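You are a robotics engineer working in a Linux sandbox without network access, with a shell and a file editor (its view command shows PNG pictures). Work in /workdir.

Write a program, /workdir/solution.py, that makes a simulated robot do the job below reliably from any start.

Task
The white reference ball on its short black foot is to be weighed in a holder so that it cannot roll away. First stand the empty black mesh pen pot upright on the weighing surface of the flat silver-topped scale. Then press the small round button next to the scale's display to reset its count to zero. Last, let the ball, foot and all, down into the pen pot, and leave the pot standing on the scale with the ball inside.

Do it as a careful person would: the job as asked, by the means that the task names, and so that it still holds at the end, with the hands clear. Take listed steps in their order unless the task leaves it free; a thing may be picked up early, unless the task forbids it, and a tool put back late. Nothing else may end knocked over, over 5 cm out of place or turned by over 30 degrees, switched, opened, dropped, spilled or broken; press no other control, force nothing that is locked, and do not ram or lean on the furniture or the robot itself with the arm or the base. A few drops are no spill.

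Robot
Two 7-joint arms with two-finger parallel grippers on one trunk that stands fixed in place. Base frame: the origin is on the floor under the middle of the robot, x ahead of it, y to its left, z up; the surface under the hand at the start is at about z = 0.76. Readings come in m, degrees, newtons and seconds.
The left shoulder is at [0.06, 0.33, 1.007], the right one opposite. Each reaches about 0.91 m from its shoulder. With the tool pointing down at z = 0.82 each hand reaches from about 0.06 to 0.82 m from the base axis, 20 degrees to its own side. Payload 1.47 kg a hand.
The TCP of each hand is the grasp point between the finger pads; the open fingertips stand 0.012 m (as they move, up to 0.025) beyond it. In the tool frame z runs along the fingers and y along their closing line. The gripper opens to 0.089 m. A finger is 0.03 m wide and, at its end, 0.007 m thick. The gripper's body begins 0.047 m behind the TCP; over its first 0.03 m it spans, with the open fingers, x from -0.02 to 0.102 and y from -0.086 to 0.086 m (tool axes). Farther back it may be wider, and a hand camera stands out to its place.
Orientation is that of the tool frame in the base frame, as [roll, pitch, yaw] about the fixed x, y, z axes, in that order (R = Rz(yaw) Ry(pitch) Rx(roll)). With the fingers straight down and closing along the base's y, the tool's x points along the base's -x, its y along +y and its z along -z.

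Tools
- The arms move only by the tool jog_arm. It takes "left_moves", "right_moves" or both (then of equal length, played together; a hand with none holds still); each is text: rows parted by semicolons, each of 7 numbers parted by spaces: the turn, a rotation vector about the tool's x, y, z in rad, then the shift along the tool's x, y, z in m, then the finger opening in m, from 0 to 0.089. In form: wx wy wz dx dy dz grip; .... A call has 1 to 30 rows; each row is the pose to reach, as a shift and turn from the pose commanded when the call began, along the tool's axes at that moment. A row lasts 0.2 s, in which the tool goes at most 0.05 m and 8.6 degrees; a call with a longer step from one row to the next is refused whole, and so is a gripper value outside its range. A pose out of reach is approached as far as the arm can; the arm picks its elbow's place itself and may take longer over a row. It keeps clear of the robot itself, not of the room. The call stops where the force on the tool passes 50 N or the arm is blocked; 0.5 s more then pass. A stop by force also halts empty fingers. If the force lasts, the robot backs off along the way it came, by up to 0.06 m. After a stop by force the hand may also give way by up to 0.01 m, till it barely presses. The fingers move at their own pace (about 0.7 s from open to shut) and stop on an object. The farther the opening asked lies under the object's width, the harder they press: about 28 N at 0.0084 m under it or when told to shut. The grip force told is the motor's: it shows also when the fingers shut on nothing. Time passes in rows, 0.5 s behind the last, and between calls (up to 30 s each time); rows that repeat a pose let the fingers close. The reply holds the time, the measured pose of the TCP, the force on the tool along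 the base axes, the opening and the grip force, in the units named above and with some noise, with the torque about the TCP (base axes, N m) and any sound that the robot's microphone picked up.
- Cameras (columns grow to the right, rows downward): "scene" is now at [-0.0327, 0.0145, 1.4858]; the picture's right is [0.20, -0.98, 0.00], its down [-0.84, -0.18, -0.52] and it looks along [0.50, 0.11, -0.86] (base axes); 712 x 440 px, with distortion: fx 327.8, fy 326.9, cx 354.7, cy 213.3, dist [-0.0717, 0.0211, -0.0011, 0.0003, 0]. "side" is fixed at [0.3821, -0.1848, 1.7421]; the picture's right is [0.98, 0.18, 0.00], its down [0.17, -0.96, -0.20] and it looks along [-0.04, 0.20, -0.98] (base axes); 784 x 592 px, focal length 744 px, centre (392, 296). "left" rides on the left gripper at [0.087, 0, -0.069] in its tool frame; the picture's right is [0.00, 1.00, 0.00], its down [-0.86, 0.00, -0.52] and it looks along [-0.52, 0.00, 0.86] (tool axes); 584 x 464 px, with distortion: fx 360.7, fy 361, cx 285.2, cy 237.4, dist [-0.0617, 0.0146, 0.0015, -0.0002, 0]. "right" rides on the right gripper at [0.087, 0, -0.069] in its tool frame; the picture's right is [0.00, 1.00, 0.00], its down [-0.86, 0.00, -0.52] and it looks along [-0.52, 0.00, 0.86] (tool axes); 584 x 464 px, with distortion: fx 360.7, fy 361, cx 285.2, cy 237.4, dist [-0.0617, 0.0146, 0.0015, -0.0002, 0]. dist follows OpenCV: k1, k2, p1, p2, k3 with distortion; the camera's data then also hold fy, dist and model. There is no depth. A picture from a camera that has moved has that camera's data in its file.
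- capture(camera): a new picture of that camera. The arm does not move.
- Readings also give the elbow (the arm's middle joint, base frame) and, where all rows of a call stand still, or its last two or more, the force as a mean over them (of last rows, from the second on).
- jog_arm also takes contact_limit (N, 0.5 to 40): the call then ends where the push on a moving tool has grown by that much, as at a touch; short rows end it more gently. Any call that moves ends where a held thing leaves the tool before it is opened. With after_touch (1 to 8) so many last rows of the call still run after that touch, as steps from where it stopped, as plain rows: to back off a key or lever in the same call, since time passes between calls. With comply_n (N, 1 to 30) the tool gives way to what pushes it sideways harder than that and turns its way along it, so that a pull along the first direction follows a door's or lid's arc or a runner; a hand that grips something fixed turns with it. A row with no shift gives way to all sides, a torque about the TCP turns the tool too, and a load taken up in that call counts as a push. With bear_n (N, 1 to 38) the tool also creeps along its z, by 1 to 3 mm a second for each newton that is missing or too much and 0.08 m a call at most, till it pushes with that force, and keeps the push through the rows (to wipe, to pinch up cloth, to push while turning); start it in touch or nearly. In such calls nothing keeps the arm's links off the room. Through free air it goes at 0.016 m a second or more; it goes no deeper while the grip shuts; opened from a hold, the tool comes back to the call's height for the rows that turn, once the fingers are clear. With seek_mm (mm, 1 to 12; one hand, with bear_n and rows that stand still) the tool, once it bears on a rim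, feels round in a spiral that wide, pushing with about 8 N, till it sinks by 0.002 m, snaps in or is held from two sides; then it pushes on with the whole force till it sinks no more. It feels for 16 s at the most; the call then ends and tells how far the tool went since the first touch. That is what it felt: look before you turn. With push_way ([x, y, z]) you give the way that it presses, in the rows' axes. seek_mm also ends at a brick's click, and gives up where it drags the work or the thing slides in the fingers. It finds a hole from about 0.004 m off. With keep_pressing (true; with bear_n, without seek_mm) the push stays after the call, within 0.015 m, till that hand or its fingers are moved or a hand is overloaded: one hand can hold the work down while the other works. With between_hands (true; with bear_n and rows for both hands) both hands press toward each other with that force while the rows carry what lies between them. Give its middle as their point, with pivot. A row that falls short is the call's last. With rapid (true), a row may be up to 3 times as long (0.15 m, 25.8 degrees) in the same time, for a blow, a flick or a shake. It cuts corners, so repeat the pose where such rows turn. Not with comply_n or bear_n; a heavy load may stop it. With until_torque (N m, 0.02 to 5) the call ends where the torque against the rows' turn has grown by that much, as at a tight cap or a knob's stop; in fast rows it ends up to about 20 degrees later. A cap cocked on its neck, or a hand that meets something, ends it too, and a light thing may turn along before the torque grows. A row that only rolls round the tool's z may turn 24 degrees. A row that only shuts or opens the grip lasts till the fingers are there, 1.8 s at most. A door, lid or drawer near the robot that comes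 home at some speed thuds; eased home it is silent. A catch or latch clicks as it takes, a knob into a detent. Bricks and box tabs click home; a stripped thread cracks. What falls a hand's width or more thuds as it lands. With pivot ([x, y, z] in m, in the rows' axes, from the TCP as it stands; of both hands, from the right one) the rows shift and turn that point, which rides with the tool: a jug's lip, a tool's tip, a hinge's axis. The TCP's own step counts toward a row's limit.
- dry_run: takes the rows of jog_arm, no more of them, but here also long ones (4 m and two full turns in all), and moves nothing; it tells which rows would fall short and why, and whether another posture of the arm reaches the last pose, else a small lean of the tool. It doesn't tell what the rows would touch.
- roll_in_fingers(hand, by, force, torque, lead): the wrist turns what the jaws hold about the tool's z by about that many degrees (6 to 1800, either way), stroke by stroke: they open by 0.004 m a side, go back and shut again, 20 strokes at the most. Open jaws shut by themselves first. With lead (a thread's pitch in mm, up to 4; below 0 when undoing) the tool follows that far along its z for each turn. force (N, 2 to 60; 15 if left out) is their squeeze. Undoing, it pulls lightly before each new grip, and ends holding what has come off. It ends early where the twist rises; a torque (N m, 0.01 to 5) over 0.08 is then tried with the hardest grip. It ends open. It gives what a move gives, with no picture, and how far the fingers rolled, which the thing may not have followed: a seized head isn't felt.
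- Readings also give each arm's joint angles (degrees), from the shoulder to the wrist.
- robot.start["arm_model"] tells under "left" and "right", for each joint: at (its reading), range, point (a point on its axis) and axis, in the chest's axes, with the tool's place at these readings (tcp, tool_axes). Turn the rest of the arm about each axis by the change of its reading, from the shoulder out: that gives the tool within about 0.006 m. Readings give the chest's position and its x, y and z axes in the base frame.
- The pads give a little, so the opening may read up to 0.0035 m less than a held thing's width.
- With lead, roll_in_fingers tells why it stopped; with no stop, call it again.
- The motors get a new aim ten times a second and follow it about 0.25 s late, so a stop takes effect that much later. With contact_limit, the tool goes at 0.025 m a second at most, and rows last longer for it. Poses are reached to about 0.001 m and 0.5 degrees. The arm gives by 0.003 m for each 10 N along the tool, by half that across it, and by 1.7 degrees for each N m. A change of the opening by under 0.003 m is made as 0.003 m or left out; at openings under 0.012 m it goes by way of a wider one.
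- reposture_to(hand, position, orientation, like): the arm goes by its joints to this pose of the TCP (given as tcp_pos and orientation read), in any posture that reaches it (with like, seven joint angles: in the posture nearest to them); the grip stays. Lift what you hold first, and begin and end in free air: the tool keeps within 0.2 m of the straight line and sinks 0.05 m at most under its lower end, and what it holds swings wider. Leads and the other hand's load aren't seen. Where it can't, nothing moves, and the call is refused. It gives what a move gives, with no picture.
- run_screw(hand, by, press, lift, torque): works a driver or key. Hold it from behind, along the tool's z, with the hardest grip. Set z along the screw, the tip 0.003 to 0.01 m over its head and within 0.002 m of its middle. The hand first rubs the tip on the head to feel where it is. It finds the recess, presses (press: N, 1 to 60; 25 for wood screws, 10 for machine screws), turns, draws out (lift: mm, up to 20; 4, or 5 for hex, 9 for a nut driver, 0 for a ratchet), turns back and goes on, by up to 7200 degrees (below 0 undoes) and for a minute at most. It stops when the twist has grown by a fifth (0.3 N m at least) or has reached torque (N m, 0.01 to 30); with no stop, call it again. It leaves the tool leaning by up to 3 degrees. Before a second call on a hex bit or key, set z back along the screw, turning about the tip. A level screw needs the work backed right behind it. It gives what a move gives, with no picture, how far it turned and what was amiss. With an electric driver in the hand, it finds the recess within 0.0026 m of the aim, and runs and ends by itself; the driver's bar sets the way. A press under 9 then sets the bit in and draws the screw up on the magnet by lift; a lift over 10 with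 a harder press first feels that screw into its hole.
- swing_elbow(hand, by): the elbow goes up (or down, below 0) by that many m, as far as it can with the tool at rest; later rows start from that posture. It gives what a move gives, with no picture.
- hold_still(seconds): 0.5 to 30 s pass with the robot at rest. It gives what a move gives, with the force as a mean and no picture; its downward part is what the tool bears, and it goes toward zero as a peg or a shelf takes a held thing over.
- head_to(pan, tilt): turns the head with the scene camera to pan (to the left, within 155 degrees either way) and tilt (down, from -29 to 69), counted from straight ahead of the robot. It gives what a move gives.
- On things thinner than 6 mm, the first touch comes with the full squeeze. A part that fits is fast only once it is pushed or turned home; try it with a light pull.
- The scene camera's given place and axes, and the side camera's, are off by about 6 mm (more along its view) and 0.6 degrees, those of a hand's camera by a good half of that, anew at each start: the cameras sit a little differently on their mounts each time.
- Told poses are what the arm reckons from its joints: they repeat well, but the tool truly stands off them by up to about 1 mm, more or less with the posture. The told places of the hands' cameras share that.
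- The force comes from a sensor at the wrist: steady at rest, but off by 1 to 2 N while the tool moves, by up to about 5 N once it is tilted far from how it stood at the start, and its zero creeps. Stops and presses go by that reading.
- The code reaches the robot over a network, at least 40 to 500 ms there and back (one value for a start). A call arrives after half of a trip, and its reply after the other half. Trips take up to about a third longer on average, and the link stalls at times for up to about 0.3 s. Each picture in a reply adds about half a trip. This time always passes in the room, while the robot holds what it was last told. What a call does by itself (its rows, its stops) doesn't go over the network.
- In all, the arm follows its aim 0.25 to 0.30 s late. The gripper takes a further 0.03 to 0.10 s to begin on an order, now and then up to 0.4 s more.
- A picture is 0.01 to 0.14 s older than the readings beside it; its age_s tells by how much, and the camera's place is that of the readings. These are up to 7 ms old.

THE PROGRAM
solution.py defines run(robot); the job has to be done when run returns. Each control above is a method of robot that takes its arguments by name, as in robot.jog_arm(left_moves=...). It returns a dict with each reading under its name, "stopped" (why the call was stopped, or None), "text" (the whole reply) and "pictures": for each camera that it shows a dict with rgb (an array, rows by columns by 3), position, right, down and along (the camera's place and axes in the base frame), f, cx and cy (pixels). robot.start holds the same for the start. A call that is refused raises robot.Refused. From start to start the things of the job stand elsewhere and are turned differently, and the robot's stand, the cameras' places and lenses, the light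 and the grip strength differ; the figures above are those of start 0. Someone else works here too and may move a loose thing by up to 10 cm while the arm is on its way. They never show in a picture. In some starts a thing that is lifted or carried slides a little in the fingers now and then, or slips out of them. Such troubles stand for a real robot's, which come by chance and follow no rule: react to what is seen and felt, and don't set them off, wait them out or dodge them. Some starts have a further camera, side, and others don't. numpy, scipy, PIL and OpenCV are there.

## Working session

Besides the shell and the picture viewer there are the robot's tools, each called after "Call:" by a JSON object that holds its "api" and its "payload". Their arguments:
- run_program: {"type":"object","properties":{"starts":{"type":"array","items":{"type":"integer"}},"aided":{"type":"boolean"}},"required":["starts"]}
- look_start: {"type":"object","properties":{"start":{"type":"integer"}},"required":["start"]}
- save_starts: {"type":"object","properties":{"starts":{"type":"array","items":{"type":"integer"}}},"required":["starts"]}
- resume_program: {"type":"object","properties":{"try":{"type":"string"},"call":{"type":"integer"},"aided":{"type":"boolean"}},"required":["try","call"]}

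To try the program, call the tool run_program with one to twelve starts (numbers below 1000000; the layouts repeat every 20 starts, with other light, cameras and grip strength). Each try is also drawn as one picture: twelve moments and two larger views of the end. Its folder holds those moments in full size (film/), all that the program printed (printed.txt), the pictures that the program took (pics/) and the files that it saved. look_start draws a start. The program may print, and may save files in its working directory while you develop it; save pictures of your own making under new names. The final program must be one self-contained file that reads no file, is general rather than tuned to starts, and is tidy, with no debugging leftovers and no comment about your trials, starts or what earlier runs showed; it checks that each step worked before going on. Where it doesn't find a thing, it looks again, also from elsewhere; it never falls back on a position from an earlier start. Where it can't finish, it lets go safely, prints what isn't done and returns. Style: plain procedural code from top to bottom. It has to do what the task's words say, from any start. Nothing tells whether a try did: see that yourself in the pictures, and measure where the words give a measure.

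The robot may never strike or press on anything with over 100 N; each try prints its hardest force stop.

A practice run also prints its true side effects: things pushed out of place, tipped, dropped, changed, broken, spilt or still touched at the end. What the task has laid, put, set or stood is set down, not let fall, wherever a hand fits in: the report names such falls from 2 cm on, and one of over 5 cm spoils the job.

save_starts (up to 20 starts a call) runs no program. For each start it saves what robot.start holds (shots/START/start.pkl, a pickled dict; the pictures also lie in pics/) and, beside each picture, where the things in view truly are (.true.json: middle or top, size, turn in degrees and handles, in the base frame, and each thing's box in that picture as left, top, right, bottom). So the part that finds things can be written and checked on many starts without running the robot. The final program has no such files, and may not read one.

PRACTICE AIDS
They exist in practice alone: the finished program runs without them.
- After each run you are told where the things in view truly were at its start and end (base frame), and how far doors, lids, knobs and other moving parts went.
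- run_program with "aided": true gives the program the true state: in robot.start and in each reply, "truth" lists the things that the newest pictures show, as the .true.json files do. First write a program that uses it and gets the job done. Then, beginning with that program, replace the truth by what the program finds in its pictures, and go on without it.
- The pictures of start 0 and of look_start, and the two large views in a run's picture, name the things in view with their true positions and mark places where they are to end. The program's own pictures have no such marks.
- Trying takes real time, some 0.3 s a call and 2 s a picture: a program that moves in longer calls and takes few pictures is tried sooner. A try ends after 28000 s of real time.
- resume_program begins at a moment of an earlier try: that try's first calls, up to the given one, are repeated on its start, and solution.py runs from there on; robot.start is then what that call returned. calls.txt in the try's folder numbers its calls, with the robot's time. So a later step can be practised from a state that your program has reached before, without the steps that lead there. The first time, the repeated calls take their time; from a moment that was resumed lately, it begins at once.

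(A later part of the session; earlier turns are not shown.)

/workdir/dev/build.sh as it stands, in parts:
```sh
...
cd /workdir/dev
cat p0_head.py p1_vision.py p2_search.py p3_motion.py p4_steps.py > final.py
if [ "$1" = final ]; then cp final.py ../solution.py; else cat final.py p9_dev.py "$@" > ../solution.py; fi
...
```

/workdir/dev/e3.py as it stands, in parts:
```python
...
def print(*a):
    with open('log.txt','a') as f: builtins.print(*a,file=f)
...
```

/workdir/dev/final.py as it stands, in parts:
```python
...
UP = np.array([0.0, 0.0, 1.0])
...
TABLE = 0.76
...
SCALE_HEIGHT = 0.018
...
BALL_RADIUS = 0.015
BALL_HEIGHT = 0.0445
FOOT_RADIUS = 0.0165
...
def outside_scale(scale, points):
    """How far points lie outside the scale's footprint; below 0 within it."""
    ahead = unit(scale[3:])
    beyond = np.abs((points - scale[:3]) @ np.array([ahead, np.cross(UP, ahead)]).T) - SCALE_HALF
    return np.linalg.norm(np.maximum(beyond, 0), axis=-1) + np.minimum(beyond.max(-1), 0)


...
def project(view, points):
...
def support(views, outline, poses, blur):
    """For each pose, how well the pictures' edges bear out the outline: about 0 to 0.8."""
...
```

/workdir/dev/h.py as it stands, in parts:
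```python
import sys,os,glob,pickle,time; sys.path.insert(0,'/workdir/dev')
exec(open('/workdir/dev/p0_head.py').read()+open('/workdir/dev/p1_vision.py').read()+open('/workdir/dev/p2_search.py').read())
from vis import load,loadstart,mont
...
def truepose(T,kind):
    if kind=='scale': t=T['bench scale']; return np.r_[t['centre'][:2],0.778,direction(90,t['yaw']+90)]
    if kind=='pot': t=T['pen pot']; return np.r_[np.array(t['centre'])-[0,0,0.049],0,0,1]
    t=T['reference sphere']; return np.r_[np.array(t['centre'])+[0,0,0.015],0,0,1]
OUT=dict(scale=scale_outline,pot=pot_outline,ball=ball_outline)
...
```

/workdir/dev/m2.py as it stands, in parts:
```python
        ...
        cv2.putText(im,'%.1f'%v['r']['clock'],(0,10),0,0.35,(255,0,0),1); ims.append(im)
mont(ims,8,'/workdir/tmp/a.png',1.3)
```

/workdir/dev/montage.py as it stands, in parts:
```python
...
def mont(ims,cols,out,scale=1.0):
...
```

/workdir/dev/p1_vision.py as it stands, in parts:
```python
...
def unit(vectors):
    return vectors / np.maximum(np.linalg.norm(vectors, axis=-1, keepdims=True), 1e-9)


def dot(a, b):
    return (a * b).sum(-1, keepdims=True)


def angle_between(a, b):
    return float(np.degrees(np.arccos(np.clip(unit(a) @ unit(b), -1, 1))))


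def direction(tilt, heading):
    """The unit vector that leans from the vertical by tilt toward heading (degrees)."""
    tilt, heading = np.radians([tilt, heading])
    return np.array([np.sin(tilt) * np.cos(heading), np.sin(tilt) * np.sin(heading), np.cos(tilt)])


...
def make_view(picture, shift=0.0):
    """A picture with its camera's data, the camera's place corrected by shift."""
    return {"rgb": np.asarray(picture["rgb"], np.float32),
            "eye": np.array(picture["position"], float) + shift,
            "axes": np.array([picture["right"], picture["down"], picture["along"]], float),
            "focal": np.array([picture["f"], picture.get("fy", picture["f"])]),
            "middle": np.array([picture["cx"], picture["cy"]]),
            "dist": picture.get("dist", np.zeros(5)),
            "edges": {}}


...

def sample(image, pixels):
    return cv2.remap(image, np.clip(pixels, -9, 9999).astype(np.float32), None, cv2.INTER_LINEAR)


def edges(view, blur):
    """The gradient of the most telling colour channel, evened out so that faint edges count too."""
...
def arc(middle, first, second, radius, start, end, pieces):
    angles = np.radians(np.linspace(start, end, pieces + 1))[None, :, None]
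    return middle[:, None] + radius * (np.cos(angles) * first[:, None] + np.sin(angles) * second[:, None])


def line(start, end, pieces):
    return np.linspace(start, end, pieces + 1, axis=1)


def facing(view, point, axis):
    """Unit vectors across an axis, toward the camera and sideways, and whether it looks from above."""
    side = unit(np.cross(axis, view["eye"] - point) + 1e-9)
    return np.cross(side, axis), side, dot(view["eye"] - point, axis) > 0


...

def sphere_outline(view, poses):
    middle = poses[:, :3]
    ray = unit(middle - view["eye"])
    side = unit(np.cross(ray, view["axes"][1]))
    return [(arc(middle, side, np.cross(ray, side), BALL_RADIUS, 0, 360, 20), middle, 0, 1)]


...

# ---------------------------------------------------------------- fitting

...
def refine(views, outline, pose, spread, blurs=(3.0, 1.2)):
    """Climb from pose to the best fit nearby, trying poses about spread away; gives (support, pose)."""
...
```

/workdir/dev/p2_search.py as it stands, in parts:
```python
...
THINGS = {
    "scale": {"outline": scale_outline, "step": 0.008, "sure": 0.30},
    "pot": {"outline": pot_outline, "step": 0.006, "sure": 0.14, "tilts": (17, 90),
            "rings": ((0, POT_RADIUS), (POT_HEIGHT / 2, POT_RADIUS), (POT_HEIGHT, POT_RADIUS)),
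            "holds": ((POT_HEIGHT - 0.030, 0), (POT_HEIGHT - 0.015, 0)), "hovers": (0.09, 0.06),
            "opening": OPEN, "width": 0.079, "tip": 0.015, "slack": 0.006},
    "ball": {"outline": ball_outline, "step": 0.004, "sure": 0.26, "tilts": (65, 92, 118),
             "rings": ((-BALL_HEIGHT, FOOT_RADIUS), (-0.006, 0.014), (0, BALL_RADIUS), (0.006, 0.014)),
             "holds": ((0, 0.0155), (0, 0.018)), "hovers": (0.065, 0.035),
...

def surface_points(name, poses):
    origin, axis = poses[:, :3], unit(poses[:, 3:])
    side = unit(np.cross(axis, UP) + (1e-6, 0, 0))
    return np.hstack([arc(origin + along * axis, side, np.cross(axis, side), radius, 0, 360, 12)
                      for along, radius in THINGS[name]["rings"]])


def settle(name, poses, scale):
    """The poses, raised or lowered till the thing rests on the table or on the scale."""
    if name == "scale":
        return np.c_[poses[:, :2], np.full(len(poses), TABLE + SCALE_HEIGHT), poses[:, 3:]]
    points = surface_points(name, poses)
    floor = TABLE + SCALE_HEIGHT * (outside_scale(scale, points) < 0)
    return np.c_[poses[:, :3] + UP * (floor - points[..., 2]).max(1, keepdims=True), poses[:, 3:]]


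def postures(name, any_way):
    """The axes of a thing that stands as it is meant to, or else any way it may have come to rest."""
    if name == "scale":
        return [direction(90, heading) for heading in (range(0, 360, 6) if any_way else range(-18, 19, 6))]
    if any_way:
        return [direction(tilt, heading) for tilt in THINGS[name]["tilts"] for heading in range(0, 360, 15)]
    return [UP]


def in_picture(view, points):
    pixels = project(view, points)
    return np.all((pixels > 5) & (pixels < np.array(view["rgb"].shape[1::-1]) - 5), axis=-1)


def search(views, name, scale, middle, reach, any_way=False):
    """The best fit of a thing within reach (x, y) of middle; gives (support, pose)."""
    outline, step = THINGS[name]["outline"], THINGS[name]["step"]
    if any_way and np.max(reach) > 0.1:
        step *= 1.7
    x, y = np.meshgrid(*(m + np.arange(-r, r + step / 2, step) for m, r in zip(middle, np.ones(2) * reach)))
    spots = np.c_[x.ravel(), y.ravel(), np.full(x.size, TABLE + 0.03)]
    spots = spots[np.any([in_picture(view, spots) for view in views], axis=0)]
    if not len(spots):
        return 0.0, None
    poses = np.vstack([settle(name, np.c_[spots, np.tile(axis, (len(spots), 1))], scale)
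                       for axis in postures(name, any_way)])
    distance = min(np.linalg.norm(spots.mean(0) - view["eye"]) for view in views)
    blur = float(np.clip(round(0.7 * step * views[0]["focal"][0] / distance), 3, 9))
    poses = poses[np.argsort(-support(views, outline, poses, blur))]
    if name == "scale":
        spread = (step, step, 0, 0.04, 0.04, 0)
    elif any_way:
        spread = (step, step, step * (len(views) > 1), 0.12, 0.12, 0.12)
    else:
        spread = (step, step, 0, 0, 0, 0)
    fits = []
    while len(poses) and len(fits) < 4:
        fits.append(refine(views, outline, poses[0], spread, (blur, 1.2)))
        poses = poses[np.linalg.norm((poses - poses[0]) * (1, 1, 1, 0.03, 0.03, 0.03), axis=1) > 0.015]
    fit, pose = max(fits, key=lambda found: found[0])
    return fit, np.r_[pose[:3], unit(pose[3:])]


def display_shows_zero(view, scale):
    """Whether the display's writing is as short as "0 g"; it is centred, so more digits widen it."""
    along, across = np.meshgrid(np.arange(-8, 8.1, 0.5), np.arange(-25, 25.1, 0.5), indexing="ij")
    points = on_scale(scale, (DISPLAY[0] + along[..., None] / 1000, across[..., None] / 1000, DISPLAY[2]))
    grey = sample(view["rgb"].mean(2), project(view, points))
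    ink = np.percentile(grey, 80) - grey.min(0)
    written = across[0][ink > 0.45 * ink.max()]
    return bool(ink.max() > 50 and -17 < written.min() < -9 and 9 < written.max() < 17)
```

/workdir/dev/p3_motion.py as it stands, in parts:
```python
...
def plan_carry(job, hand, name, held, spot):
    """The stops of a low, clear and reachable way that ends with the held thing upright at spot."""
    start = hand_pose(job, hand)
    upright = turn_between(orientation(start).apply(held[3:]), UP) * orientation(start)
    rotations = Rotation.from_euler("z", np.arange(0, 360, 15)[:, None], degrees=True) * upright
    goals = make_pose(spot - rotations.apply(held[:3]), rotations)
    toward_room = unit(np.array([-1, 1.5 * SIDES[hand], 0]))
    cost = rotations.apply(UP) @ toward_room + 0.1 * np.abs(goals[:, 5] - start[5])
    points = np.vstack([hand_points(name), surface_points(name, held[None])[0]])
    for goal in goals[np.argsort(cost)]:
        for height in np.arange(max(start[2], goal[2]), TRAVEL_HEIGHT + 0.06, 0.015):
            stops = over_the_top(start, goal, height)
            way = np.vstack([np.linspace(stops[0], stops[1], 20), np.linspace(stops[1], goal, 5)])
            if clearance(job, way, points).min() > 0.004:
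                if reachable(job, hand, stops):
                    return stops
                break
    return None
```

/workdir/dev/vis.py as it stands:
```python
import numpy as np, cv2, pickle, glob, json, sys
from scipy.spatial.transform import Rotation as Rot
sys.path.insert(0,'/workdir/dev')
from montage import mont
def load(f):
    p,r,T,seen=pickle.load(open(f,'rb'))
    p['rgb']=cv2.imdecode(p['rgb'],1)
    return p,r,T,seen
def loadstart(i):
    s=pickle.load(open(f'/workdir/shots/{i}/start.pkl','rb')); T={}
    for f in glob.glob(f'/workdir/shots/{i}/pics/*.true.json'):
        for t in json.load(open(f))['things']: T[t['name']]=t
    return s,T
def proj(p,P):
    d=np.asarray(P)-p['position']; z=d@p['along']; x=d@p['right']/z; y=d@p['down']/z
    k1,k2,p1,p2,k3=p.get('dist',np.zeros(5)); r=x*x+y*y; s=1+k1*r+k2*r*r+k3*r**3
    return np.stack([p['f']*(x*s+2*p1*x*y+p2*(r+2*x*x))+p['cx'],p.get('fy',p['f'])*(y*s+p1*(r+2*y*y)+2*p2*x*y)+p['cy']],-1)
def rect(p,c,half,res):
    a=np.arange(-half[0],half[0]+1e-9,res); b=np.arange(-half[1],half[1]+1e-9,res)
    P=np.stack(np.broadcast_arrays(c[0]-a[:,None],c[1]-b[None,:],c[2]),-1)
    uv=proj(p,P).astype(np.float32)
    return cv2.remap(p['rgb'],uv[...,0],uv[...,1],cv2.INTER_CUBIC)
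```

```bash
cd /workdir/dev && cat >> h.py <<'E'
def pk(f):
    v,hp,T,J=pickle.load(open(f,'rb')); v['rgb']=cv2.imdecode(v['rgb'],1).astype(np.float32); v['edges']={}; v['hp']=hp
    return v,T,J
def crop(v,c,half=0.06,size=300):
    u=project(v,np.array(c,float)); r=half*v['focal'][0]/np.linalg.norm(c-v['eye'])
    M=np.array([[2*r/size,0,u[0]-r],[0,2*r/size,u[1]-r]])
    return cv2.warpAffine(v['rgb'].astype(np.uint8),M,(size,size),flags=cv2.INTER_CUBIC|cv2.WARP_INVERSE_MAP),M
E
cat > m3.py <<'E'
from h import *
ims=[]
for s in (8,21):
    n=0
    for f in sorted(glob.glob(f'/workdir/runs/008_start{s}/*.pk'),key=lambda f:int(os.path.basename(f).split('_')[0])):
        v,T,J=pk(f); t=T['reference sphere']
        if t['tilt']<10: continue
        c=np.array(t['centre'])
        if not in_picture(v,c) or n>=12: continue
        im,_=crop(v,c); cv2.putText(im,os.path.basename(f),(5,20),0,0.6,(255,0,0),2); ims.append(im); n+=1
    print(t)
mont(ims,6,'/workdir/tmp/a.png')
E
python m3.py
```

```text
{'name': 'reference sphere', 'centre': [0.443, 0.144, 0.775], 'size': [0.032, 0.032, 0.059], 'yaw': -20.0, 'tilt': 92, 'foot_top_z': [0.752, 0.798]}
{'name': 'reference sphere', 'centre': [0.538, 0.074, 0.775], 'size': [0.032, 0.032, 0.059], 'yaw': -107.0, 'tilt': 91, 'foot_top_z': [0.755, 0.795]}
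```

View /workdir/tmp/a.png

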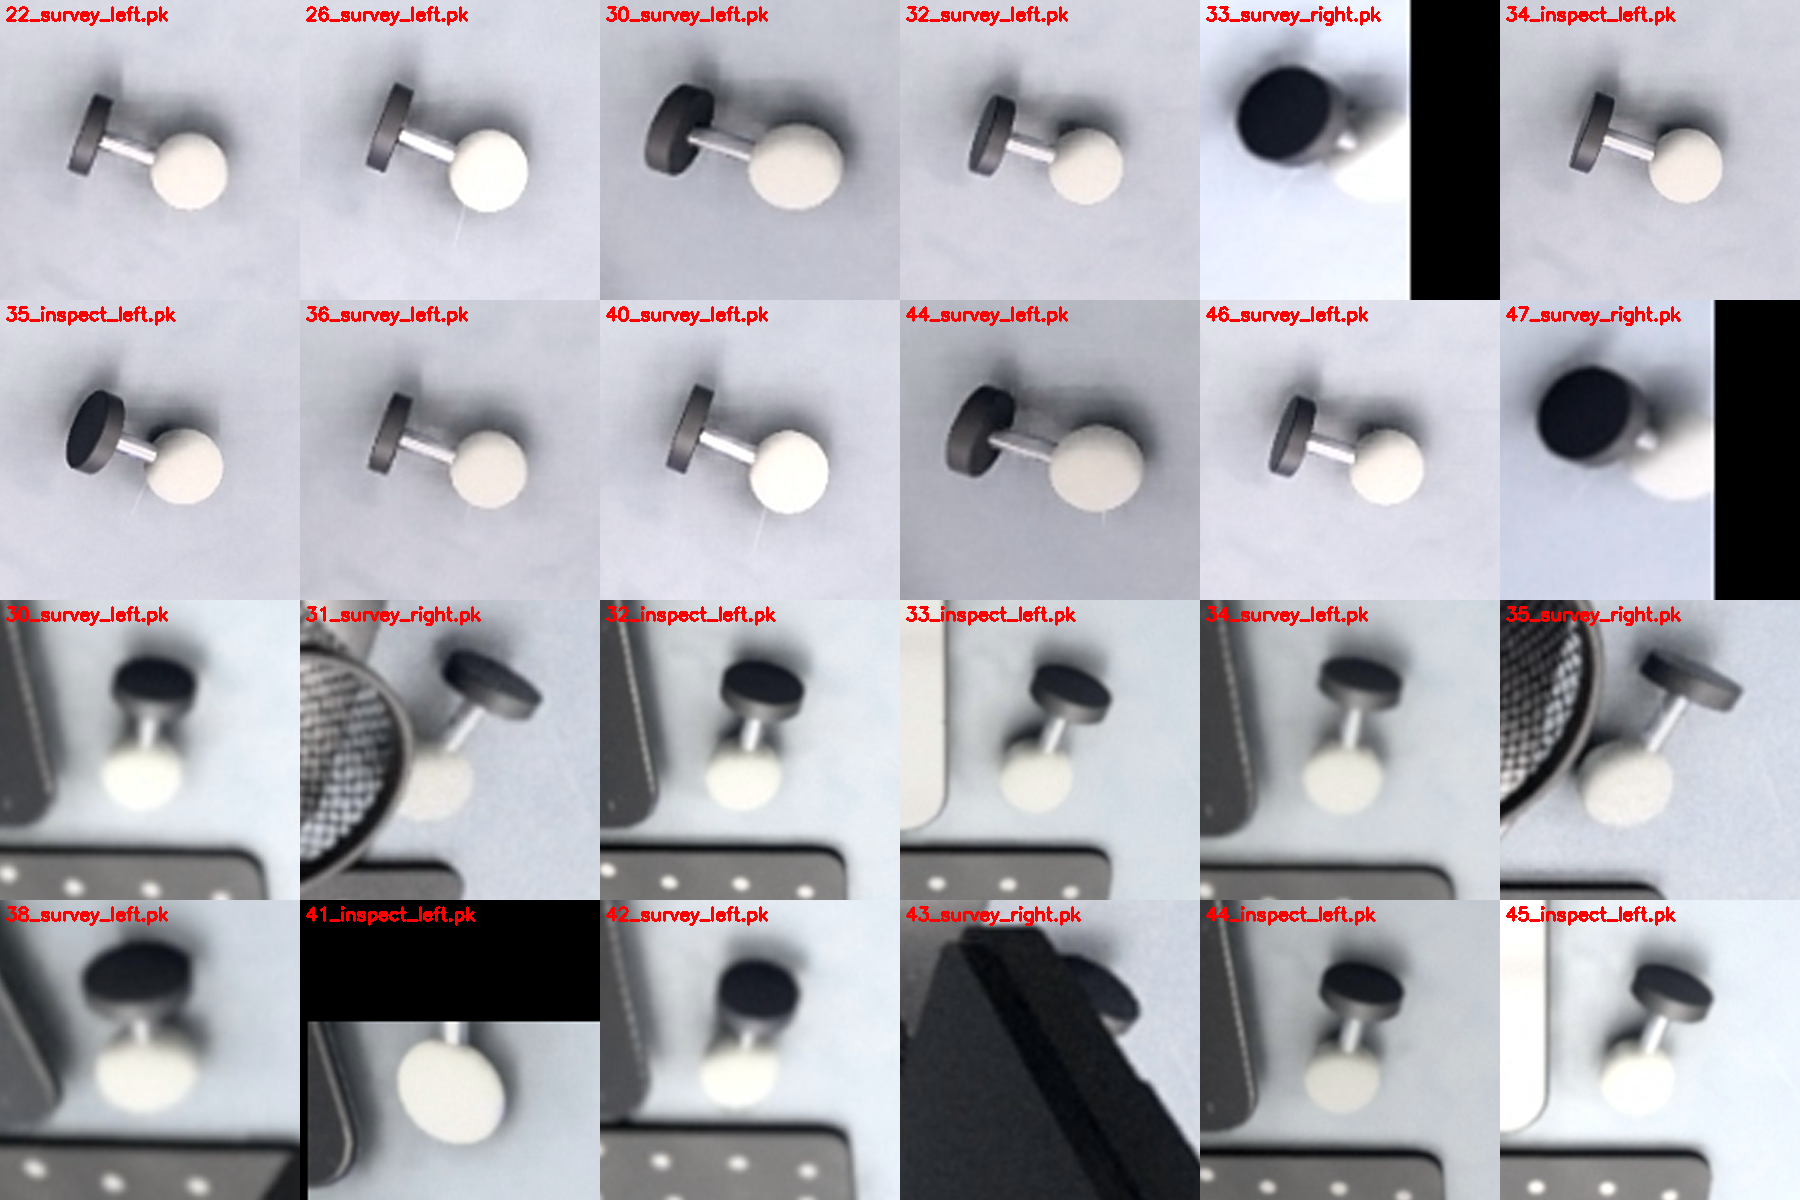

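```bash
cd /workdir && grep -h "search pot 1" runs/008_start8/log.txt runs/008_start21/log.txt | cut -c1-150 | awk 'NR%1==0' | sed -n '9,22p;60,70p'; cd dev; cat > m4.py <<'E'
from h import *
ims=[]
for n in (22,23,26,27,30,31,32,33):
    f=glob.glob(f'/workdir/runs/008_start8/{n}_*.pk')[0]
    v,T,J=pk(f); im=v['rgb'].astype(np.uint8); cv2.putText(im,os.path.basename(f),(5,20),0,0.6,(255,0,0),2); ims.append(im)
mont(ims,4,'/workdir/tmp/a.png',0.75)
E
python m4.py
```

```text
 133.9   search pot 1 (0.24, 0.55) False fit 0.06 [0.602  0.4132 0.76   0.     0.     1.    ] err [111.  460.2 -18. ] tilt 0/0 0.4s
 133.9   search pot 1 (0.24, 0.55) False fit 0.01 [ 0.7195 -0.5127  0.76    0.      0.      1.    ] err [ 228.5 -465.7  -18. ] tilt 0/0 0.4s
 133.9   search pot 1 (0.24, 0.55) True fit 0.12 [ 0.5966  0.3172  0.8     0.1131 -0.9871 -0.1132] err [111.2 315.8 -32.5] tilt 96/0 5.2s
 133.9   search pot 1 (0.24, 0.55) True fit 0.27 [ 0.4924 -0.2341  0.8126  0.0021  0.9984  0.056 ] err [   1.5 -138.1  -11.6] tilt 87/0 3.8s
 166.3   search pot 1 (0.24, 0.55) False fit 0.05 [0.6799 0.477  0.76   0.     0.     1.    ] err [188.9 524.  -18. ] tilt 0/0 0.7s
 166.3   search pot 1 (0.24, 0.55) False fit 0.37 [ 0.486  -0.0486  0.778   0.      0.      1.    ] err [-5.  -1.6  0. ] tilt 0/0 0.7s
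 208.9   search pot 1 (0.24, 0.55) False fit 0.27 [ 0.4928 -0.0444  0.778   0.      0.      1.    ] err [1.8 2.6 0. ] tilt 0/0 0.5s
 208.9   search pot 1 (0.24, 0.55) False fit 0.48 [ 0.4869 -0.0489  0.778   0.      0.      1.    ] err [-4.1 -1.9  0. ] tilt 0/0 0.5s
 249.1   search pot 1 (0.24, 0.55) False fit 0.07 [0.6025 0.4137 0.76   0.     0.     1.    ] err [111.5 460.7 -18. ] tilt 0/0 0.5s
 249.1   search pot 1 (0.24, 0.55) False fit 0.01 [ 0.7181 -0.5129  0.76    0.      0.      1.    ] err [ 227.1 -465.9  -18. ] tilt 0/0 0.5s
 249.1   search pot 1 (0.24, 0.55) True fit 0.09 [ 0.5802  0.3131  0.8     0.2566 -0.9664 -0.0159] err [101.8 312.8 -27.8] tilt 91/0 4.0s
 249.1   search pot 1 (0.24, 0.55) True fit 0.28 [ 0.4974 -0.2332  0.8     0.0009  0.9983  0.0585] err [   6.4 -137.2  -24.1] tilt 87/0 3.5s
 282.4   search pot 1 (0.24, 0.55) False fit 0.04 [ 0.6781 -0.1387  0.76    0.      0.      1.    ] err [187.1 -91.7 -18. ] tilt 0/0 0.5s
 282.4   search pot 1 (0.24, 0.55) False fit 0.36 [ 0.4861 -0.0485  0.778   0.      0.      1.    ] err [-4.9 -1.5  0. ] tilt 0/0 0.5s
 112.5   search pot 1 (0.24, 0.55) False fit 0.42 [ 0.4823 -0.0507  0.778   0.      0.      1.    ] err [-1.7 -1.7  0. ] tilt 0/0 1.2s
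 151.4   search pot 1 (0.24, 0.55) False fit 0.06 [0.5941 0.4189 0.76   0.     0.     1.    ] err [110.1 467.9 -18. ] tilt 0/0 0.6s
 151.4   search pot 1 (0.24, 0.55) False fit 0.00 [ 0.3834 -0.4095  0.76    0.      0.      1.    ] err [-100.6 -360.5  -18. ] tilt 0/0 0.6s
 151.4   search pot 1 (0.24, 0.55) True fit 0.19 [ 0.6249  0.0235  0.8126  0.0128  0.9904 -0.1379] err [141.6 121.1 -21.1] tilt 98/0 4.4s
 151.4   search pot 1 (0.24, 0.55) True fit 0.28 [ 0.4886 -0.2346  0.818   0.0027  0.9983  0.0581] err [   4.8 -136.7   -6.2] tilt 87/0 8.1s
 175.9   search pot 1 (0.24, 0.55) False fit 0.05 [0.5542 0.4614 0.76   0.     0.     1.    ] err [ 70.2 510.4 -18. ] tilt 0/0 0.4s
 175.9   search pot 1 (0.24, 0.55) False fit 0.15 [ 0.481  -0.0525  0.778   0.      0.      1.    ] err [-3.  -3.5  0. ] tilt 0/0 0.5s
 214.0   search pot 1 (0.24, 0.55) False fit 0.04 [0.5447 0.4826 0.76   0.     0.     1.    ] err [ 60.7 531.6 -18. ] tilt 0/0 0.6s
 214.0   search pot 1 (0.24, 0.55) False fit 0.32 [ 0.4819 -0.0498  0.778   0.      0.      1.    ] err [-2.1 -0.8  0. ] tilt 0/0 0.6s
 230.5   search pot 1 (0.24, 0.55) False fit 0.21 [ 0.4787 -0.0458  0.778   0.      0.      1.    ] err [-5.3  3.2  0. ] tilt 0/0 0.4s
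 230.5   search pot 1 (0.24, 0.55) False fit 0.41 [ 0.4827 -0.0505  0.778   0.      0.      1.    ] err [-1.3 -1.5  0. ] tilt 0/0 0.5s
```

View /workdir/tmp/a.png

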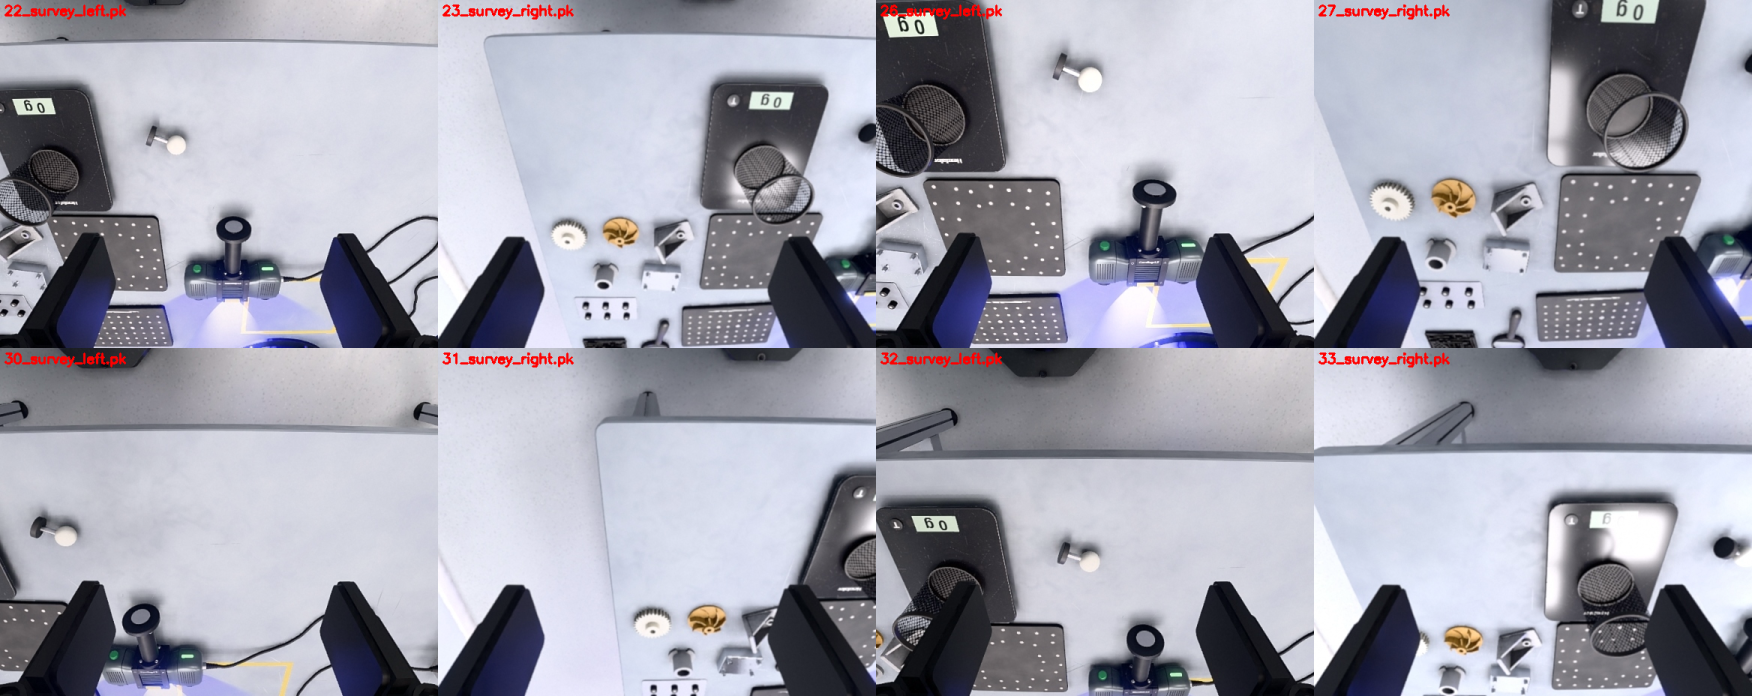

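```bash
cd /workdir/dev && cat >> h.py <<'E'
def pks(pat='*',runs='00[78]_*'):
    return sorted(glob.glob(f'/workdir/runs/{runs}/*_{pat}.pk'),key=lambda f:(os.path.dirname(f),int(os.path.basename(f).split('_')[0])))
def short(f): return f.split('/')[-2][4:]+'/'+os.path.basename(f)[:-3]
E
cat > b1.py <<'E'
from h import *
import multiprocessing as mp
base=pot_outline
def unsigned(view,poses): return [(p,i,0,s) for p,i,sh,s in base(view,poses)]
def one(f):
    v,T,J=pk(f); P=truepose(T,'pot'); S=truepose(T,'scale')
    if not (in_picture(v,P[:3]) and in_picture(v,P[:3]+UP*0.098)): return None
    res=[]
    for outl,step,blur in ((base,0.006,4),(base,0.004,2),(base,0.003,1.5),(unsigned,0.003,1.5)):
        x,y=np.meshgrid(np.arange(0.24,0.72,step),np.arange(-0.55,0.55,step)); sp=np.c_[x.ravel(),y.ravel(),np.full(x.size,0.79)]
        sp=sp[in_picture(v,sp)]; sp[:,2]=TABLE+SCALE_HEIGHT*(outside_scale(S,sp)<0.04)
        poses=np.c_[sp,np.tile(UP,(len(sp),1))]
        s=support([v],outl,poses,blur); d=np.linalg.norm(sp[:,:2]-P[:2],axis=1)
        res+=[s[d<0.008].max(),s[d>0.02].max()]
    return short(f),P[2]>0.77,res
fs=[f for f in pks('survey_*') if int(os.path.basename(f).split('_')[0])<36][::2]+[f for f in pks('survey_*') if int(os.path.basename(f).split('_')[0])<36][1::6]
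with mp.Pool(2) as p: R=[r for r in p.map(one,fs) if r]
for on in (False,True):
    A=np.array([r[2] for r in R if r[1]==on]); print(on,len(A))
    for k in range(0,A.shape[1],2): print('  true min %.2f p10 %.2f med %.2f | false med %.2f max %.2f | miss %d'%(A[:,k].min(),np.percentile(A[:,k],10),np.median(A[:,k]),np.median(A[:,k+1]),A[:,k+1].max(),(A[:,k]<A[:,k+1]).sum()))
E
time OMP_NUM_THREADS=1 python b1.py
```

```text
False 7
  true min 0.11 p10 0.13 med 0.22 | false med -0.01 max -0.00 | miss 0
  true min 0.33 p10 0.36 med 0.49 | false med 0.01 max 0.02 | miss 0
  true min 0.38 p10 0.38 med 0.47 | false med 0.02 max 0.04 | miss 0
  true min 0.53 p10 0.53 med 0.54 | false med 0.25 max 0.26 | miss 0
True 65
  true min -0.25 p10 -0.14 med -0.04 | false med -0.01 max 0.05 | miss 44
  true min -0.06 p10 0.04 med 0.15 | false med 0.02 max 0.09 | miss 2
  true min 0.01 p10 0.12 med 0.20 | false med 0.03 max 0.09 | miss 0
  true min 0.17 p10 0.28 med 0.36 | false med 0.25 max 0.28 | miss 5
real	2m7.259s
user	4m2.287s
sys	0m1.229s
```

```bash
cd /workdir && for s in 13 14 16 21 24 19 22; do echo == $s; grep -h "TRUTH\|FALSE\|depth_in_hand -\?[0-9]\|inspect False\|grip None\|>>>\|display\|ball_in_pot [TF]\|ball 1 0.025" runs/008_start$s/log.txt | awk '$1<215' | grep -v "lim [238] .*force on the tool" | sed 's/<<< depth_in_hand \(.......\).*/depth \1/; s/TRUTH //; s/reference sphere/ball/' | cut -c1-150 | awk '{printf "%s | ", $0} END{print ""}' | tr -s ' ' | cut -c1-1700; done
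```

```text
== 13
 5.4 >>> stand_pot | 27.1 depth -0.0009 | 29.4 pen pot [0.585, -0.201, 0.839] tilt 0 | 29.4 depth -0.0019 | 37.0 pen pot [0.586, -0.052, 0.84] tilt 0 | 37.0 >>> set_down | 45.7 pen pot [0.587, -0.052, 0.827] tilt 0 | 45.7 >>> zero_scale | 64.2 <<< display_shows_zero True | 67.4 >>> lower_ball | 89.0 ball [0.497, 0.158, 0.79] tilt 1 | 89.0 depth 0.00100 | 91.1 move l [0.5016 0.154 0.8498] [0. 0. 0.] miss [-89.2 54.5 -0.1] lim None F [0.4, 0.6, -0.4] w 0.0189 FALSE stopped in row 1 (left hand): the | 91.1 >>> set_down | 97.1 ball [0.507, 0.159, 0.789] tilt 0 | 97.1 >>> lower_ball | 121.2 depth 0.00150 | 124.2 ball [0.593, 0.099, 0.819] tilt 0 | 124.2 depth 0.00050 | 127.4 ball [0.587, -0.051, 0.925] tilt 0 | 139.4 ball [0.586, -0.052, 0.811] tilt 0 | 150.6 search ball 1 0.025 False fit 0.34 [ 0.5873 -0.0521 0.8225 0. 0. 1. ] err [ 1.3 -0.1 -3.5] tilt 0/0 0.2s | 150.6 <<< ball_in_pot True | 
== 14
 5.0 >>> stand_pot | 24.5 depth -0.0004 | 27.5 pen pot [0.538, -0.153, 0.839] tilt 0 | 27.5 depth -0.0009 | 34.7 pen pot [0.539, -0.004, 0.84] tilt 0 | 34.7 >>> set_down | 43.1 pen pot [0.539, -0.003, 0.827] tilt 0 | 43.1 >>> zero_scale | 62.1 <<< display_shows_zero True | 64.0 >>> lower_ball | 84.9 depth 0.00100 | 88.1 ball [0.538, 0.147, 0.818] tilt 0 | 88.1 depth 6.93889 | 91.0 ball [0.539, -0.006, 0.923] tilt 0 | 102.2 ball [0.542, -0.004, 0.811] tilt 0 | 102.2 >>> stand_pot | 132.5 <<< grip None | 136.8 >>> stand_pot | 166.6 <<< grip None | 170.3 >>> stand_pot | 190.3 <<< grip None | 204.4 search ball 1 0.025 False fit 0.31 [ 0.5425 -0.0046 0.8225 0. 0. 1. ] err [ 0.5 -0.6 -3.5] tilt 0/0 0.4s | 204.4 <<< ball_in_pot True | 
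== 16
 7.1 >>> stand_pot | 31.4 depth 0.00200 | 35.6 pen pot [0.587, -0.2, 0.839] tilt 0 | 35.6 depth -0.0014 | 43.8 pen pot [0.588, -0.048, 0.838] tilt 0 | 43.8 >>> set_down | 53.7 pen pot [0.588, -0.048, 0.827] tilt 0 | 53.7 >>> zero_scale | 73.0 <<< display_shows_zero True | 75.9 >>> lower_ball | 101.5 depth 0.00100 | 105.3 ball [0.587, 0.099, 0.82] tilt 0 | 105.3 depth 0.00100 | 109.1 ball [0.587, -0.046, 0.924] tilt 0 | 122.3 ball [0.589, -0.047, 0.811] tilt 0 | 122.3 >>> stand_pot | 148.3 <<< inspect False | 148.3 <<< grip None | 155.2 >>> stand_pot | 172.9 <<< inspect False | 172.9 <<< grip None | 196.4 search ball 1 0.025 False fit 0.30 [ 0.5878 -0.0473 0.8225 0. 0. 1. ] err [-1.2 -0.3 -3.5] tilt 0/0 0.3s | 196.4 <<< ball_in_pot True | 
== 21
 5.3 >>> stand_pot | 23.9 depth -0.0009 | 26.3 pen pot [0.485, -0.204, 0.809] tilt 0 | 26.3 depth 0.02950 | 26.3 >>> set_down | 32.8 >>> stand_pot | 50.2 depth -0.0009 | 51.2 pen pot [0.485, -0.203, 0.839] tilt 0 | 51.2 depth -0.0014 | 58.4 pen pot [0.484, -0.049, 0.834] tilt 0 | 58.4 >>> set_down | 65.5 pen pot [0.484, -0.049, 0.827] tilt 0 | 65.5 >>> zero_scale | 81.6 <<< display_shows_zero True | 83.4 >>> lower_ball | 104.4 depth 0.00150 | 106.8 move l [0.4884 0.0953 0.8508] [0. 0. 0.] miss [ 0.7 -1.4 0.4] lim None F [-0.1, 0.0, -0.1] w 0.0188 FALSE stopped in row 1 (left hand): the he | 106.8 >>> set_down | 112.5 ball [0.538, 0.074, 0.775] tilt 91 | 112.5 >>> lower_ball | 145.6 <<< inspect False | 145.6 <<< grip None | 151.4 >>> stand_pot | 167.5 <<< inspect False | 167.5 <<< grip None | 175.9 >>> lower_ball | 206.1 <<< inspect False | 206.1 <<< grip None | 214.0 >>> lower_ball | 
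== 24
 6.6 >>> stand_pot | 28.7 depth -0.0009 | 33.1 pen pot [0.538, -0.149, 0.809] tilt 0 | 33.1 depth 0.03050 | 33.1 >>> set_down | 41.1 >>> stand_pot | 63.7 depth 0.00200 | 65.7 pen pot [0.538, -0.15, 0.839] tilt 0 | 65.7 depth -0.0019 | 73.5 pen pot [0.537, -0.003, 0.839] tilt 0 | 73.5 >>> set_down | 83.0 pen pot [0.537, -0.003, 0.827] tilt 0 | 83.0 >>> zero_scale | 105.2 <<< display_shows_zero True | 107.4 >>> lower_ball | 132.9 depth 6.93889 | 136.9 ball [0.539, 0.15, 0.819] tilt 0 | 136.9 depth -0.0004 | 140.8 ball [0.536, -0.002, 0.922] tilt 2 | 152.9 ball [0.534, -0.002, 0.811] tilt 0 | 166.6 search ball 1 0.025 False fit 0.29 [ 0.5322 -0.0039 0.8225 0. 0. 1. ] err [-1.8 -1.9 -3.5] tilt 0/0 0.3s | 166.6 <<< ball_in_pot True | 
== 19
 5.5 >>> stand_pot | 17.4 pen pot [0.47, -0.233, 0.809] tilt 0 | 17.4 <<< grip None | 20.3 pen pot [0.462, -0.218, 0.809] tilt 0 | 20.3 >>> stand_pot | 37.0 depth 0.00350 | 40.1 pen pot [0.535, -0.103, 0.839] tilt 0 | 40.1 depth 0.00200 | 47.5 pen pot [0.538, 0.052, 0.839] tilt 0 | 47.5 >>> set_down | 55.6 pen pot [0.539, 0.052, 0.827] tilt 0 | 55.6 >>> zero_scale | 72.8 <<< display_shows_zero True | 74.8 >>> lower_ball | 98.2 depth 0.00100 | 100.7 ball [0.541, 0.196, 0.819] tilt 0 | 100.7 depth 0.00050 | 103.7 ball [0.538, 0.048, 0.925] tilt 0 | 114.6 ball [0.54, 0.051, 0.811] tilt 0 | 125.9 search ball 1 0.025 False fit 0.32 [0.5397 0.0522 0.8225 0. 0. 1. ] err [-0.3 1.2 -3.5] tilt 0/0 0.8s | 125.9 <<< ball_in_pot True | 
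== 22
 5.6 >>> stand_pot | 24.7 depth -0.0009 | 28.0 pen pot [0.536, -0.202, 0.839] tilt 0 | 28.0 depth -0.0004 | 35.4 pen pot [0.539, -0.052, 0.839] tilt 0 | 35.4 >>> set_down | 44.0 pen pot [0.539, -0.052, 0.827] tilt 0 | 44.0 >>> zero_scale | 61.6 <<< display_shows_zero True | 63.7 >>> lower_ball | 83.4 ball [0.61, 0.423, 0.789] tilt 0 | 83.4 <<< grip None | 87.6 >>> lower_ball | 112.8 depth 0.00050 | 117.5 ball [0.541, 0.097, 0.819] tilt 0 | 117.5 depth 0.00150 | 121.5 ball [0.541, -0.049, 0.923] tilt 0 | 133.6 ball [0.538, -0.052, 0.811] tilt 0 | 146.2 search ball 1 0.025 False fit 0.27 [ 0.5367 -0.0526 0.8225 0. 0. 1. ] err [-1.3 -0.6 -3.5] tilt 0/0 0.6s | 146.2 <<< ball_in_pot True | 
```

```bash
cd /workdir/dev && python - <<'E'
s=open('p1_vision.py').read()
a=s.index('def sphere_outline'); b=s.index('# ---------------------------------------------------------------- fitting')
s=s[:a]+'''def ball_shading(view, poses):
    """1 where the picture is light at the ball's place and dark at its foot's, down to 0 where it isn't."""
    middle, axis = poses[:, :3], unit(poses[:, 3:])
    foot = middle - (BALL_HEIGHT - 0.003) * axis
    near, side, _ = facing(view, foot, axis)
    light = sample(view["grey"], project(view, arc(middle, view["axes"][:1], view["axes"][1:2], 0.008, 0, 270, 3)))
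    dark = sample(view["grey"], project(view, arc(foot, near, side, 0.012, -90, 90, 2)))
    return np.clip((light.min(1) - np.median(dark, axis=1) - 20) / 40, 0, 1)


def ball_outline(view, poses):
    """The ball, its foot and its stem, less what they hide of each other."""
    middle, axis = poses[:, :3], unit(poses[:, 3:])
    foot = middle - (BALL_HEIGHT - 0.003) * axis
    near, side, from_above = facing(view, foot, axis)
    face = axis * np.where(from_above, 0.0025, -0.0025)
    ray = unit(middle - view["eye"])
    across = unit(np.cross(ray, view["axes"][1]))
    parts = [(arc(middle, across, np.cross(ray, across), BALL_RADIUS, 0, 360, 20), middle, 0, foot),
             (arc(foot + face, near, side, FOOT_RADIUS, 90, 270, 10), foot, 1, middle),
             (arc(foot - face, near, side, FOOT_RADIUS, -90, 90, 10), foot, 1, middle)]
    for flank in (foot + 0.004 * side, foot - 0.004 * side):
        parts.append((line(flank + 0.006 * axis, flank + 0.026 * axis, 3), foot + 0.015 * axis, 0, middle))
    curves, shading = [], ball_shading(view, poses)[:, None]
    for points, inner, shade, blocker in parts:
        sight, to_blocker = (points[:, 1:] + points[:, :-1]) / 2 - view["eye"], (blocker - view["eye"])[:, None]
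        depth = dot(to_blocker, unit(sight))
        hidden = (dot(to_blocker, to_blocker) - depth ** 2 < BALL_RADIUS ** 2) & (depth ** 2 < dot(sight, sight))
        curves.append((points, inner, shade, shading * ~hidden[..., 0]))
    return curves


'''+s[b:]
s=s.replace('''    return {"rgb": np.asarray(picture["rgb"], np.float32),
''','''    rgb = np.asarray(picture["rgb"], np.float32)
    return {"rgb": rgb, "grey": rgb.mean(2),
''')
s=s.replace('''def sample(image, pixels):
    return cv2.remap(image, np.clip(pixels, -9, 9999).astype(np.float32), None, cv2.INTER_LINEAR)
''','''def sample(image, pixels):
    pixels = np.clip(pixels, -9, 9999).astype(np.float32)
    return np.concatenate([cv2.remap(image, pixels[first:first + 30000], None, cv2.INTER_LINEAR)
                           for first in range(0, len(pixels), 30000)])
''')
open('p1_vision.py','w').write(s)

s=open('p2_search.py').read()
a=s.index('def postures'); b=s.index('def display_shows_zero')
s=s[:a]+'''def in_picture(view, points):
    pixels = project(view, points)
    return np.all((pixels > 5) & (pixels < np.array(view["rgb"].shape[1::-1]) - 5), axis=-1)


def candidates(views, name, scale, spots, any_way):
    """The poses of a thing at spots: as it is meant to stand, or else any way it may have come to rest."""
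    if name == "scale":
        postures = [(90, heading) for heading in (range(0, 360, 6) if any_way else range(-18, 19, 6))]
    elif any_way:
        postures = [(tilt, heading) for tilt in THINGS[name]["tilts"] for heading in range(0, 360, 15)]
        near_edge = spots[np.abs(outside_scale(scale, spots)) < 0.045]
    else:
        postures = [(0, 0)]
    found = [np.zeros((0, 6))]
    for tilt, heading in postures:
        places = near_edge if 0 < tilt < 85 or tilt > 95 else spots
        if len(places):
            poses = settle(name, np.c_[places, np.tile(direction(tilt, heading), (len(places), 1))], scale)
            if name == "ball":
                poses = poses[np.max([ball_shading(view, poses) for view in views], axis=0) > 0.3]
            found.append(poses)
    return np.vstack(found)


def search(views, name, scale, middle, reach, any_way=False):
    """The best fit of a thing within reach (x, y) of middle; gives (support, pose)."""
    outline, step = THINGS[name]["outline"], THINGS[name]["step"]
    x, y = np.meshgrid(*(m + np.arange(-r, r + step / 2, step) for m, r in zip(middle, np.ones(2) * reach)))
    spots = np.c_[x.ravel(), y.ravel(), np.full(x.size, TABLE + 0.03)]
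    poses = candidates(views, name, scale, spots[np.any([in_picture(view, spots) for view in views], axis=0)], any_way)
    if not len(poses):
        return 0.0, None
    distance = min(np.linalg.norm(poses[:, :3].mean(0) - view["eye"]) for view in views)
    blur = max(round(1.2 * step * views[0]["focal"][0] / distance) / 2, 1.5)
    poses = poses[np.argsort(-support(views, outline, poses, blur))]
    if name == "scale":
        spread = (step, step, 0, 0.04, 0.04, 0)
    elif any_way:
        spread = (step, step, step * (len(views) > 1), 0.08, 0.08, 0.08)
    else:
        spread = (step, step, 0, 0, 0, 0)
    fits = []
    while len(poses) and len(fits) < 5:
        fits.append(refine(views, outline, poses[0], spread, (blur, 1.2)))
        poses = poses[np.linalg.norm((poses - poses[0]) * (1, 1, 1, 0.03, 0.03, 0.03), axis=1) > 0.015]
    fit, pose = max(fits, key=lambda found: found[0])
    return fit, np.r_[pose[:3], unit(pose[3:])]


'''+s[b:]
s=s.replace('"step": 0.006, "sure": 0.14, "tilts": (17, 90)','"step": 0.003, "sure": 0.14, "tilts": (15,)')
s=s.replace('sample(view["rgb"].mean(2),','sample(view["grey"],')
s=s.replace('def surface_points(name, poses):','def surface_points(name, poses, pieces):').replace('radius, 0, 360, 12)','radius, 0, 360, pieces)').replace('points = surface_points(name, poses)','points = surface_points(name, poses, 4 if name == "ball" else 12)')
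s=s.replace('((-BALL_HEIGHT, FOOT_RADIUS), (-0.006, 0.014), (0, BALL_RADIUS), (0.006, 0.014))','((-BALL_HEIGHT, FOOT_RADIUS), (-0.005, 0.0145), (0.005, 0.0145))')
open('p2_search.py','w').write(s)
s=open('p3_motion.py').read()
s=s.replace('surface_points(name, held[None])[0]','surface_points(name, held[None], 12)[0]')
open('p3_motion.py','w').write(s)
s=open('h.py').read()
s=s.replace("v['edges']={}; v['hp']=hp","v['edges']={}; v['hp']=hp; v['grey']=v['rgb'].mean(2)")
open('h.py','w').write(s)
E
cat > b2.py <<'E'
from h import *
import multiprocessing as mp
def err(x,T): return np.linalg.norm(x[:3]-0.015*x[3:]-T['reference sphere']['centre'])*1000 if x is not None else 999
def one(f):
    v,T,J=pk(f); S=truepose(T,'scale'); t=T['reference sphere']; c=np.array(t['centre'])
    out=f"{short(f):28s} tilt {t['tilt']:3d} vis {int(in_picture(v,c))}"
    for aw in (False,True):
        t0=time.time(); s,x=search([v],'ball',S,(0.48,0),(0.24,0.55),aw); e=err(x,T)
        out+=' | %.2f '%s+('e%4.1f tilt %3.0f'%(e,angle_between(x[3:],UP)) if e<30 else 'FALSE %s'%(x[:2].round(2) if x is not None else None))+' %.1fs'%(time.time()-t0)
    return out
fs=[f for f in pks('survey_*','008_start8')+pks('survey_*','008_start21') if 20<int(os.path.basename(f).split('_')[0])<48]
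with mp.Pool(2) as p:
    for r in p.imap(one,fs): print(r)
E
time OMP_NUM_THREADS=1 python b2.py
```

```text
start8/22_survey_left        tilt  92 vis 1 | 0.24 e24.5 tilt   0 0.7s | 0.55 e 4.4 tilt 101 6.3s
start8/23_survey_right       tilt  92 vis 0 | 0.24 FALSE [ 0.65 -0.3 ] 0.7s | 0.42 FALSE [ 0.52 -0.09] 6.7s
start8/26_survey_left        tilt  92 vis 1 | 0.25 e20.5 tilt   0 0.5s | 0.56 e 3.4 tilt 101 5.1s
start8/27_survey_right       tilt  92 vis 0 | 0.16 FALSE [ 0.64 -0.3 ] 0.4s | 0.41 FALSE [0.58 0.06] 5.0s
start8/30_survey_left        tilt  92 vis 1 | 0.09 FALSE [0.43 0.12] 0.6s | 0.57 e 2.7 tilt  86 4.2s
start8/31_survey_right       tilt  92 vis 0 | 0.15 FALSE [ 0.65 -0.29] 0.5s | 0.33 FALSE [ 0.33 -0.16] 5.0s
start8/32_survey_left        tilt  92 vis 1 | 0.13 e19.9 tilt   0 0.5s | 0.52 e 2.5 tilt  95 6.8s
start8/33_survey_right       tilt  92 vis 1 | 0.21 e22.9 tilt   0 0.5s | 0.27 FALSE [0.43 0.08] 7.3s
start8/36_survey_left        tilt  92 vis 1 | 0.23 e24.5 tilt   0 0.5s | 0.56 e 4.1 tilt  84 6.2s
start8/37_survey_right       tilt  92 vis 0 | 0.26 FALSE [ 0.65 -0.3 ] 0.5s | 0.41 FALSE [ 0.52 -0.09] 6.8s
start8/40_survey_left        tilt  92 vis 1 | 0.23 e20.6 tilt   0 0.5s | 0.59 e 3.8 tilt  82 4.8s
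start8/41_survey_right       tilt  92 vis 0 | 0.16 FALSE [ 0.64 -0.3 ] 0.5s | 0.42 FALSE [0.58 0.05] 4.9s
start8/44_survey_left        tilt  92 vis 1 | 0.11 FALSE [0.43 0.12] 0.4s | 0.56 e 3.3 tilt  86 3.8s
start8/45_survey_right       tilt  92 vis 0 | 0.15 FALSE [ 0.65 -0.29] 0.4s | 0.31 FALSE [ 0.33 -0.16] 4.8s
start8/46_survey_left        tilt  92 vis 1 | 0.13 FALSE [ 0.53 -0.11] 0.5s | 0.52 e 2.6 tilt  94 6.5s
start8/47_survey_right       tilt  92 vis 1 | 0.21 e22.9 tilt   0 0.5s | 0.26 FALSE [0.43 0.08] 6.4s
start21/23_survey_left       tilt   0 vis 1 | 0.34 e 5.0 tilt   0 0.5s | 0.38 FALSE [0.62 0.03] 6.7s
start21/24_survey_right      tilt   0 vis 0 | 0.23 FALSE [ 0.65 -0.3 ] 0.4s | 0.36 FALSE [ 0.52 -0.01] 7.1s
start21/30_survey_left       tilt  91 vis 1 | 0.19 FALSE [ 0.53 -0.11] 0.5s | 0.40 e 4.1 tilt  79 6.9s
start21/31_survey_right      tilt  91 vis 1 | 0.23 FALSE [ 0.65 -0.3 ] 0.6s | 0.35 FALSE [ 0.52 -0.01] 7.0s
start21/34_survey_left       tilt  91 vis 1 | 0.20 e26.2 tilt   0 0.5s | 0.45 e 9.0 tilt  40 5.1s
start21/35_survey_right      tilt  91 vis 1 | 0.16 FALSE [ 0.64 -0.3 ] 0.5s | 0.43 e 2.6 tilt  95 5.6s
start21/38_survey_left       tilt  91 vis 1 | 0.03 e20.8 tilt   0 0.5s | 0.43 e 4.3 tilt  80 4.1s
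start21/39_survey_right      tilt  91 vis 0 | 0.15 FALSE [ 0.65 -0.29] 0.6s | 0.32 FALSE [ 0.25 -0.16] 4.9s
start21/42_survey_left       tilt  91 vis 1 | 0.30 e29.7 tilt   0 0.5s | 0.32 FALSE [ 0.31 -0.06] 6.8s
start21/43_survey_right      tilt  91 vis 1 | 0.17 FALSE [ 0.68 -0.18] 0.6s | 0.32 FALSE [ 0.38 -0.07] 6.9s
start21/46_survey_left       tilt  91 vis 1 | 0.18 FALSE [ 0.53 -0.11] 0.5s | 0.38 e 4.1 tilt  79 6.9s
start21/47_survey_right      tilt  91 vis 1 | 0.25 FALSE [ 0.65 -0.3 ] 0.5s | 0.36 e 1.8 tilt  93 6.9s
real	1m33.784s
user	2m50.886s
sys	0m2.131s
```

```bash
cd /workdir/dev && cat > m5.py <<'E'
from h import *
import multiprocessing as mp
def one(a):
    s,n,c=a
    f=glob.glob(f'/workdir/runs/008_start{s}/{n}_*.pk')[0]
    v,T,J=pk(f); S=truepose(T,'scale')
    fit,x=search([v],'ball',S,c,0.03,True)
    im,M=crop(v,x[:3]-0.015*x[3:])
    for l,i,sh,seen in ball_outline(v,x[None]):
        for u in project(v,l[0]): cv2.circle(im,tuple(((u-M[:,2])/M[0,0]).astype(int).tolist()),2,(255,0,0),-1)
    cv2.putText(im,'%d/%d %.2f'%(s,n,fit),(5,20),0,0.6,(0,160,0),2); return im
L=[(8,23,(.52,-.09)),(8,27,(.58,.06)),(8,31,(.33,-.16)),(21,23,(.62,.03)),(21,24,(.52,-.01)),(21,39,(.25,-.16)),(21,42,(.31,-.06)),(21,43,(.38,-.07)),(21,30,(.54,.07)),(21,34,(.54,.07)),(21,42,(.54,.07)),(8,22,(.44,.15))]
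with mp.Pool(2) as p: mont(p.map(one,L),6,'/workdir/tmp/a.png')
E
OMP_NUM_THREADS=1 python m5.py
```

```text
(no output)
```

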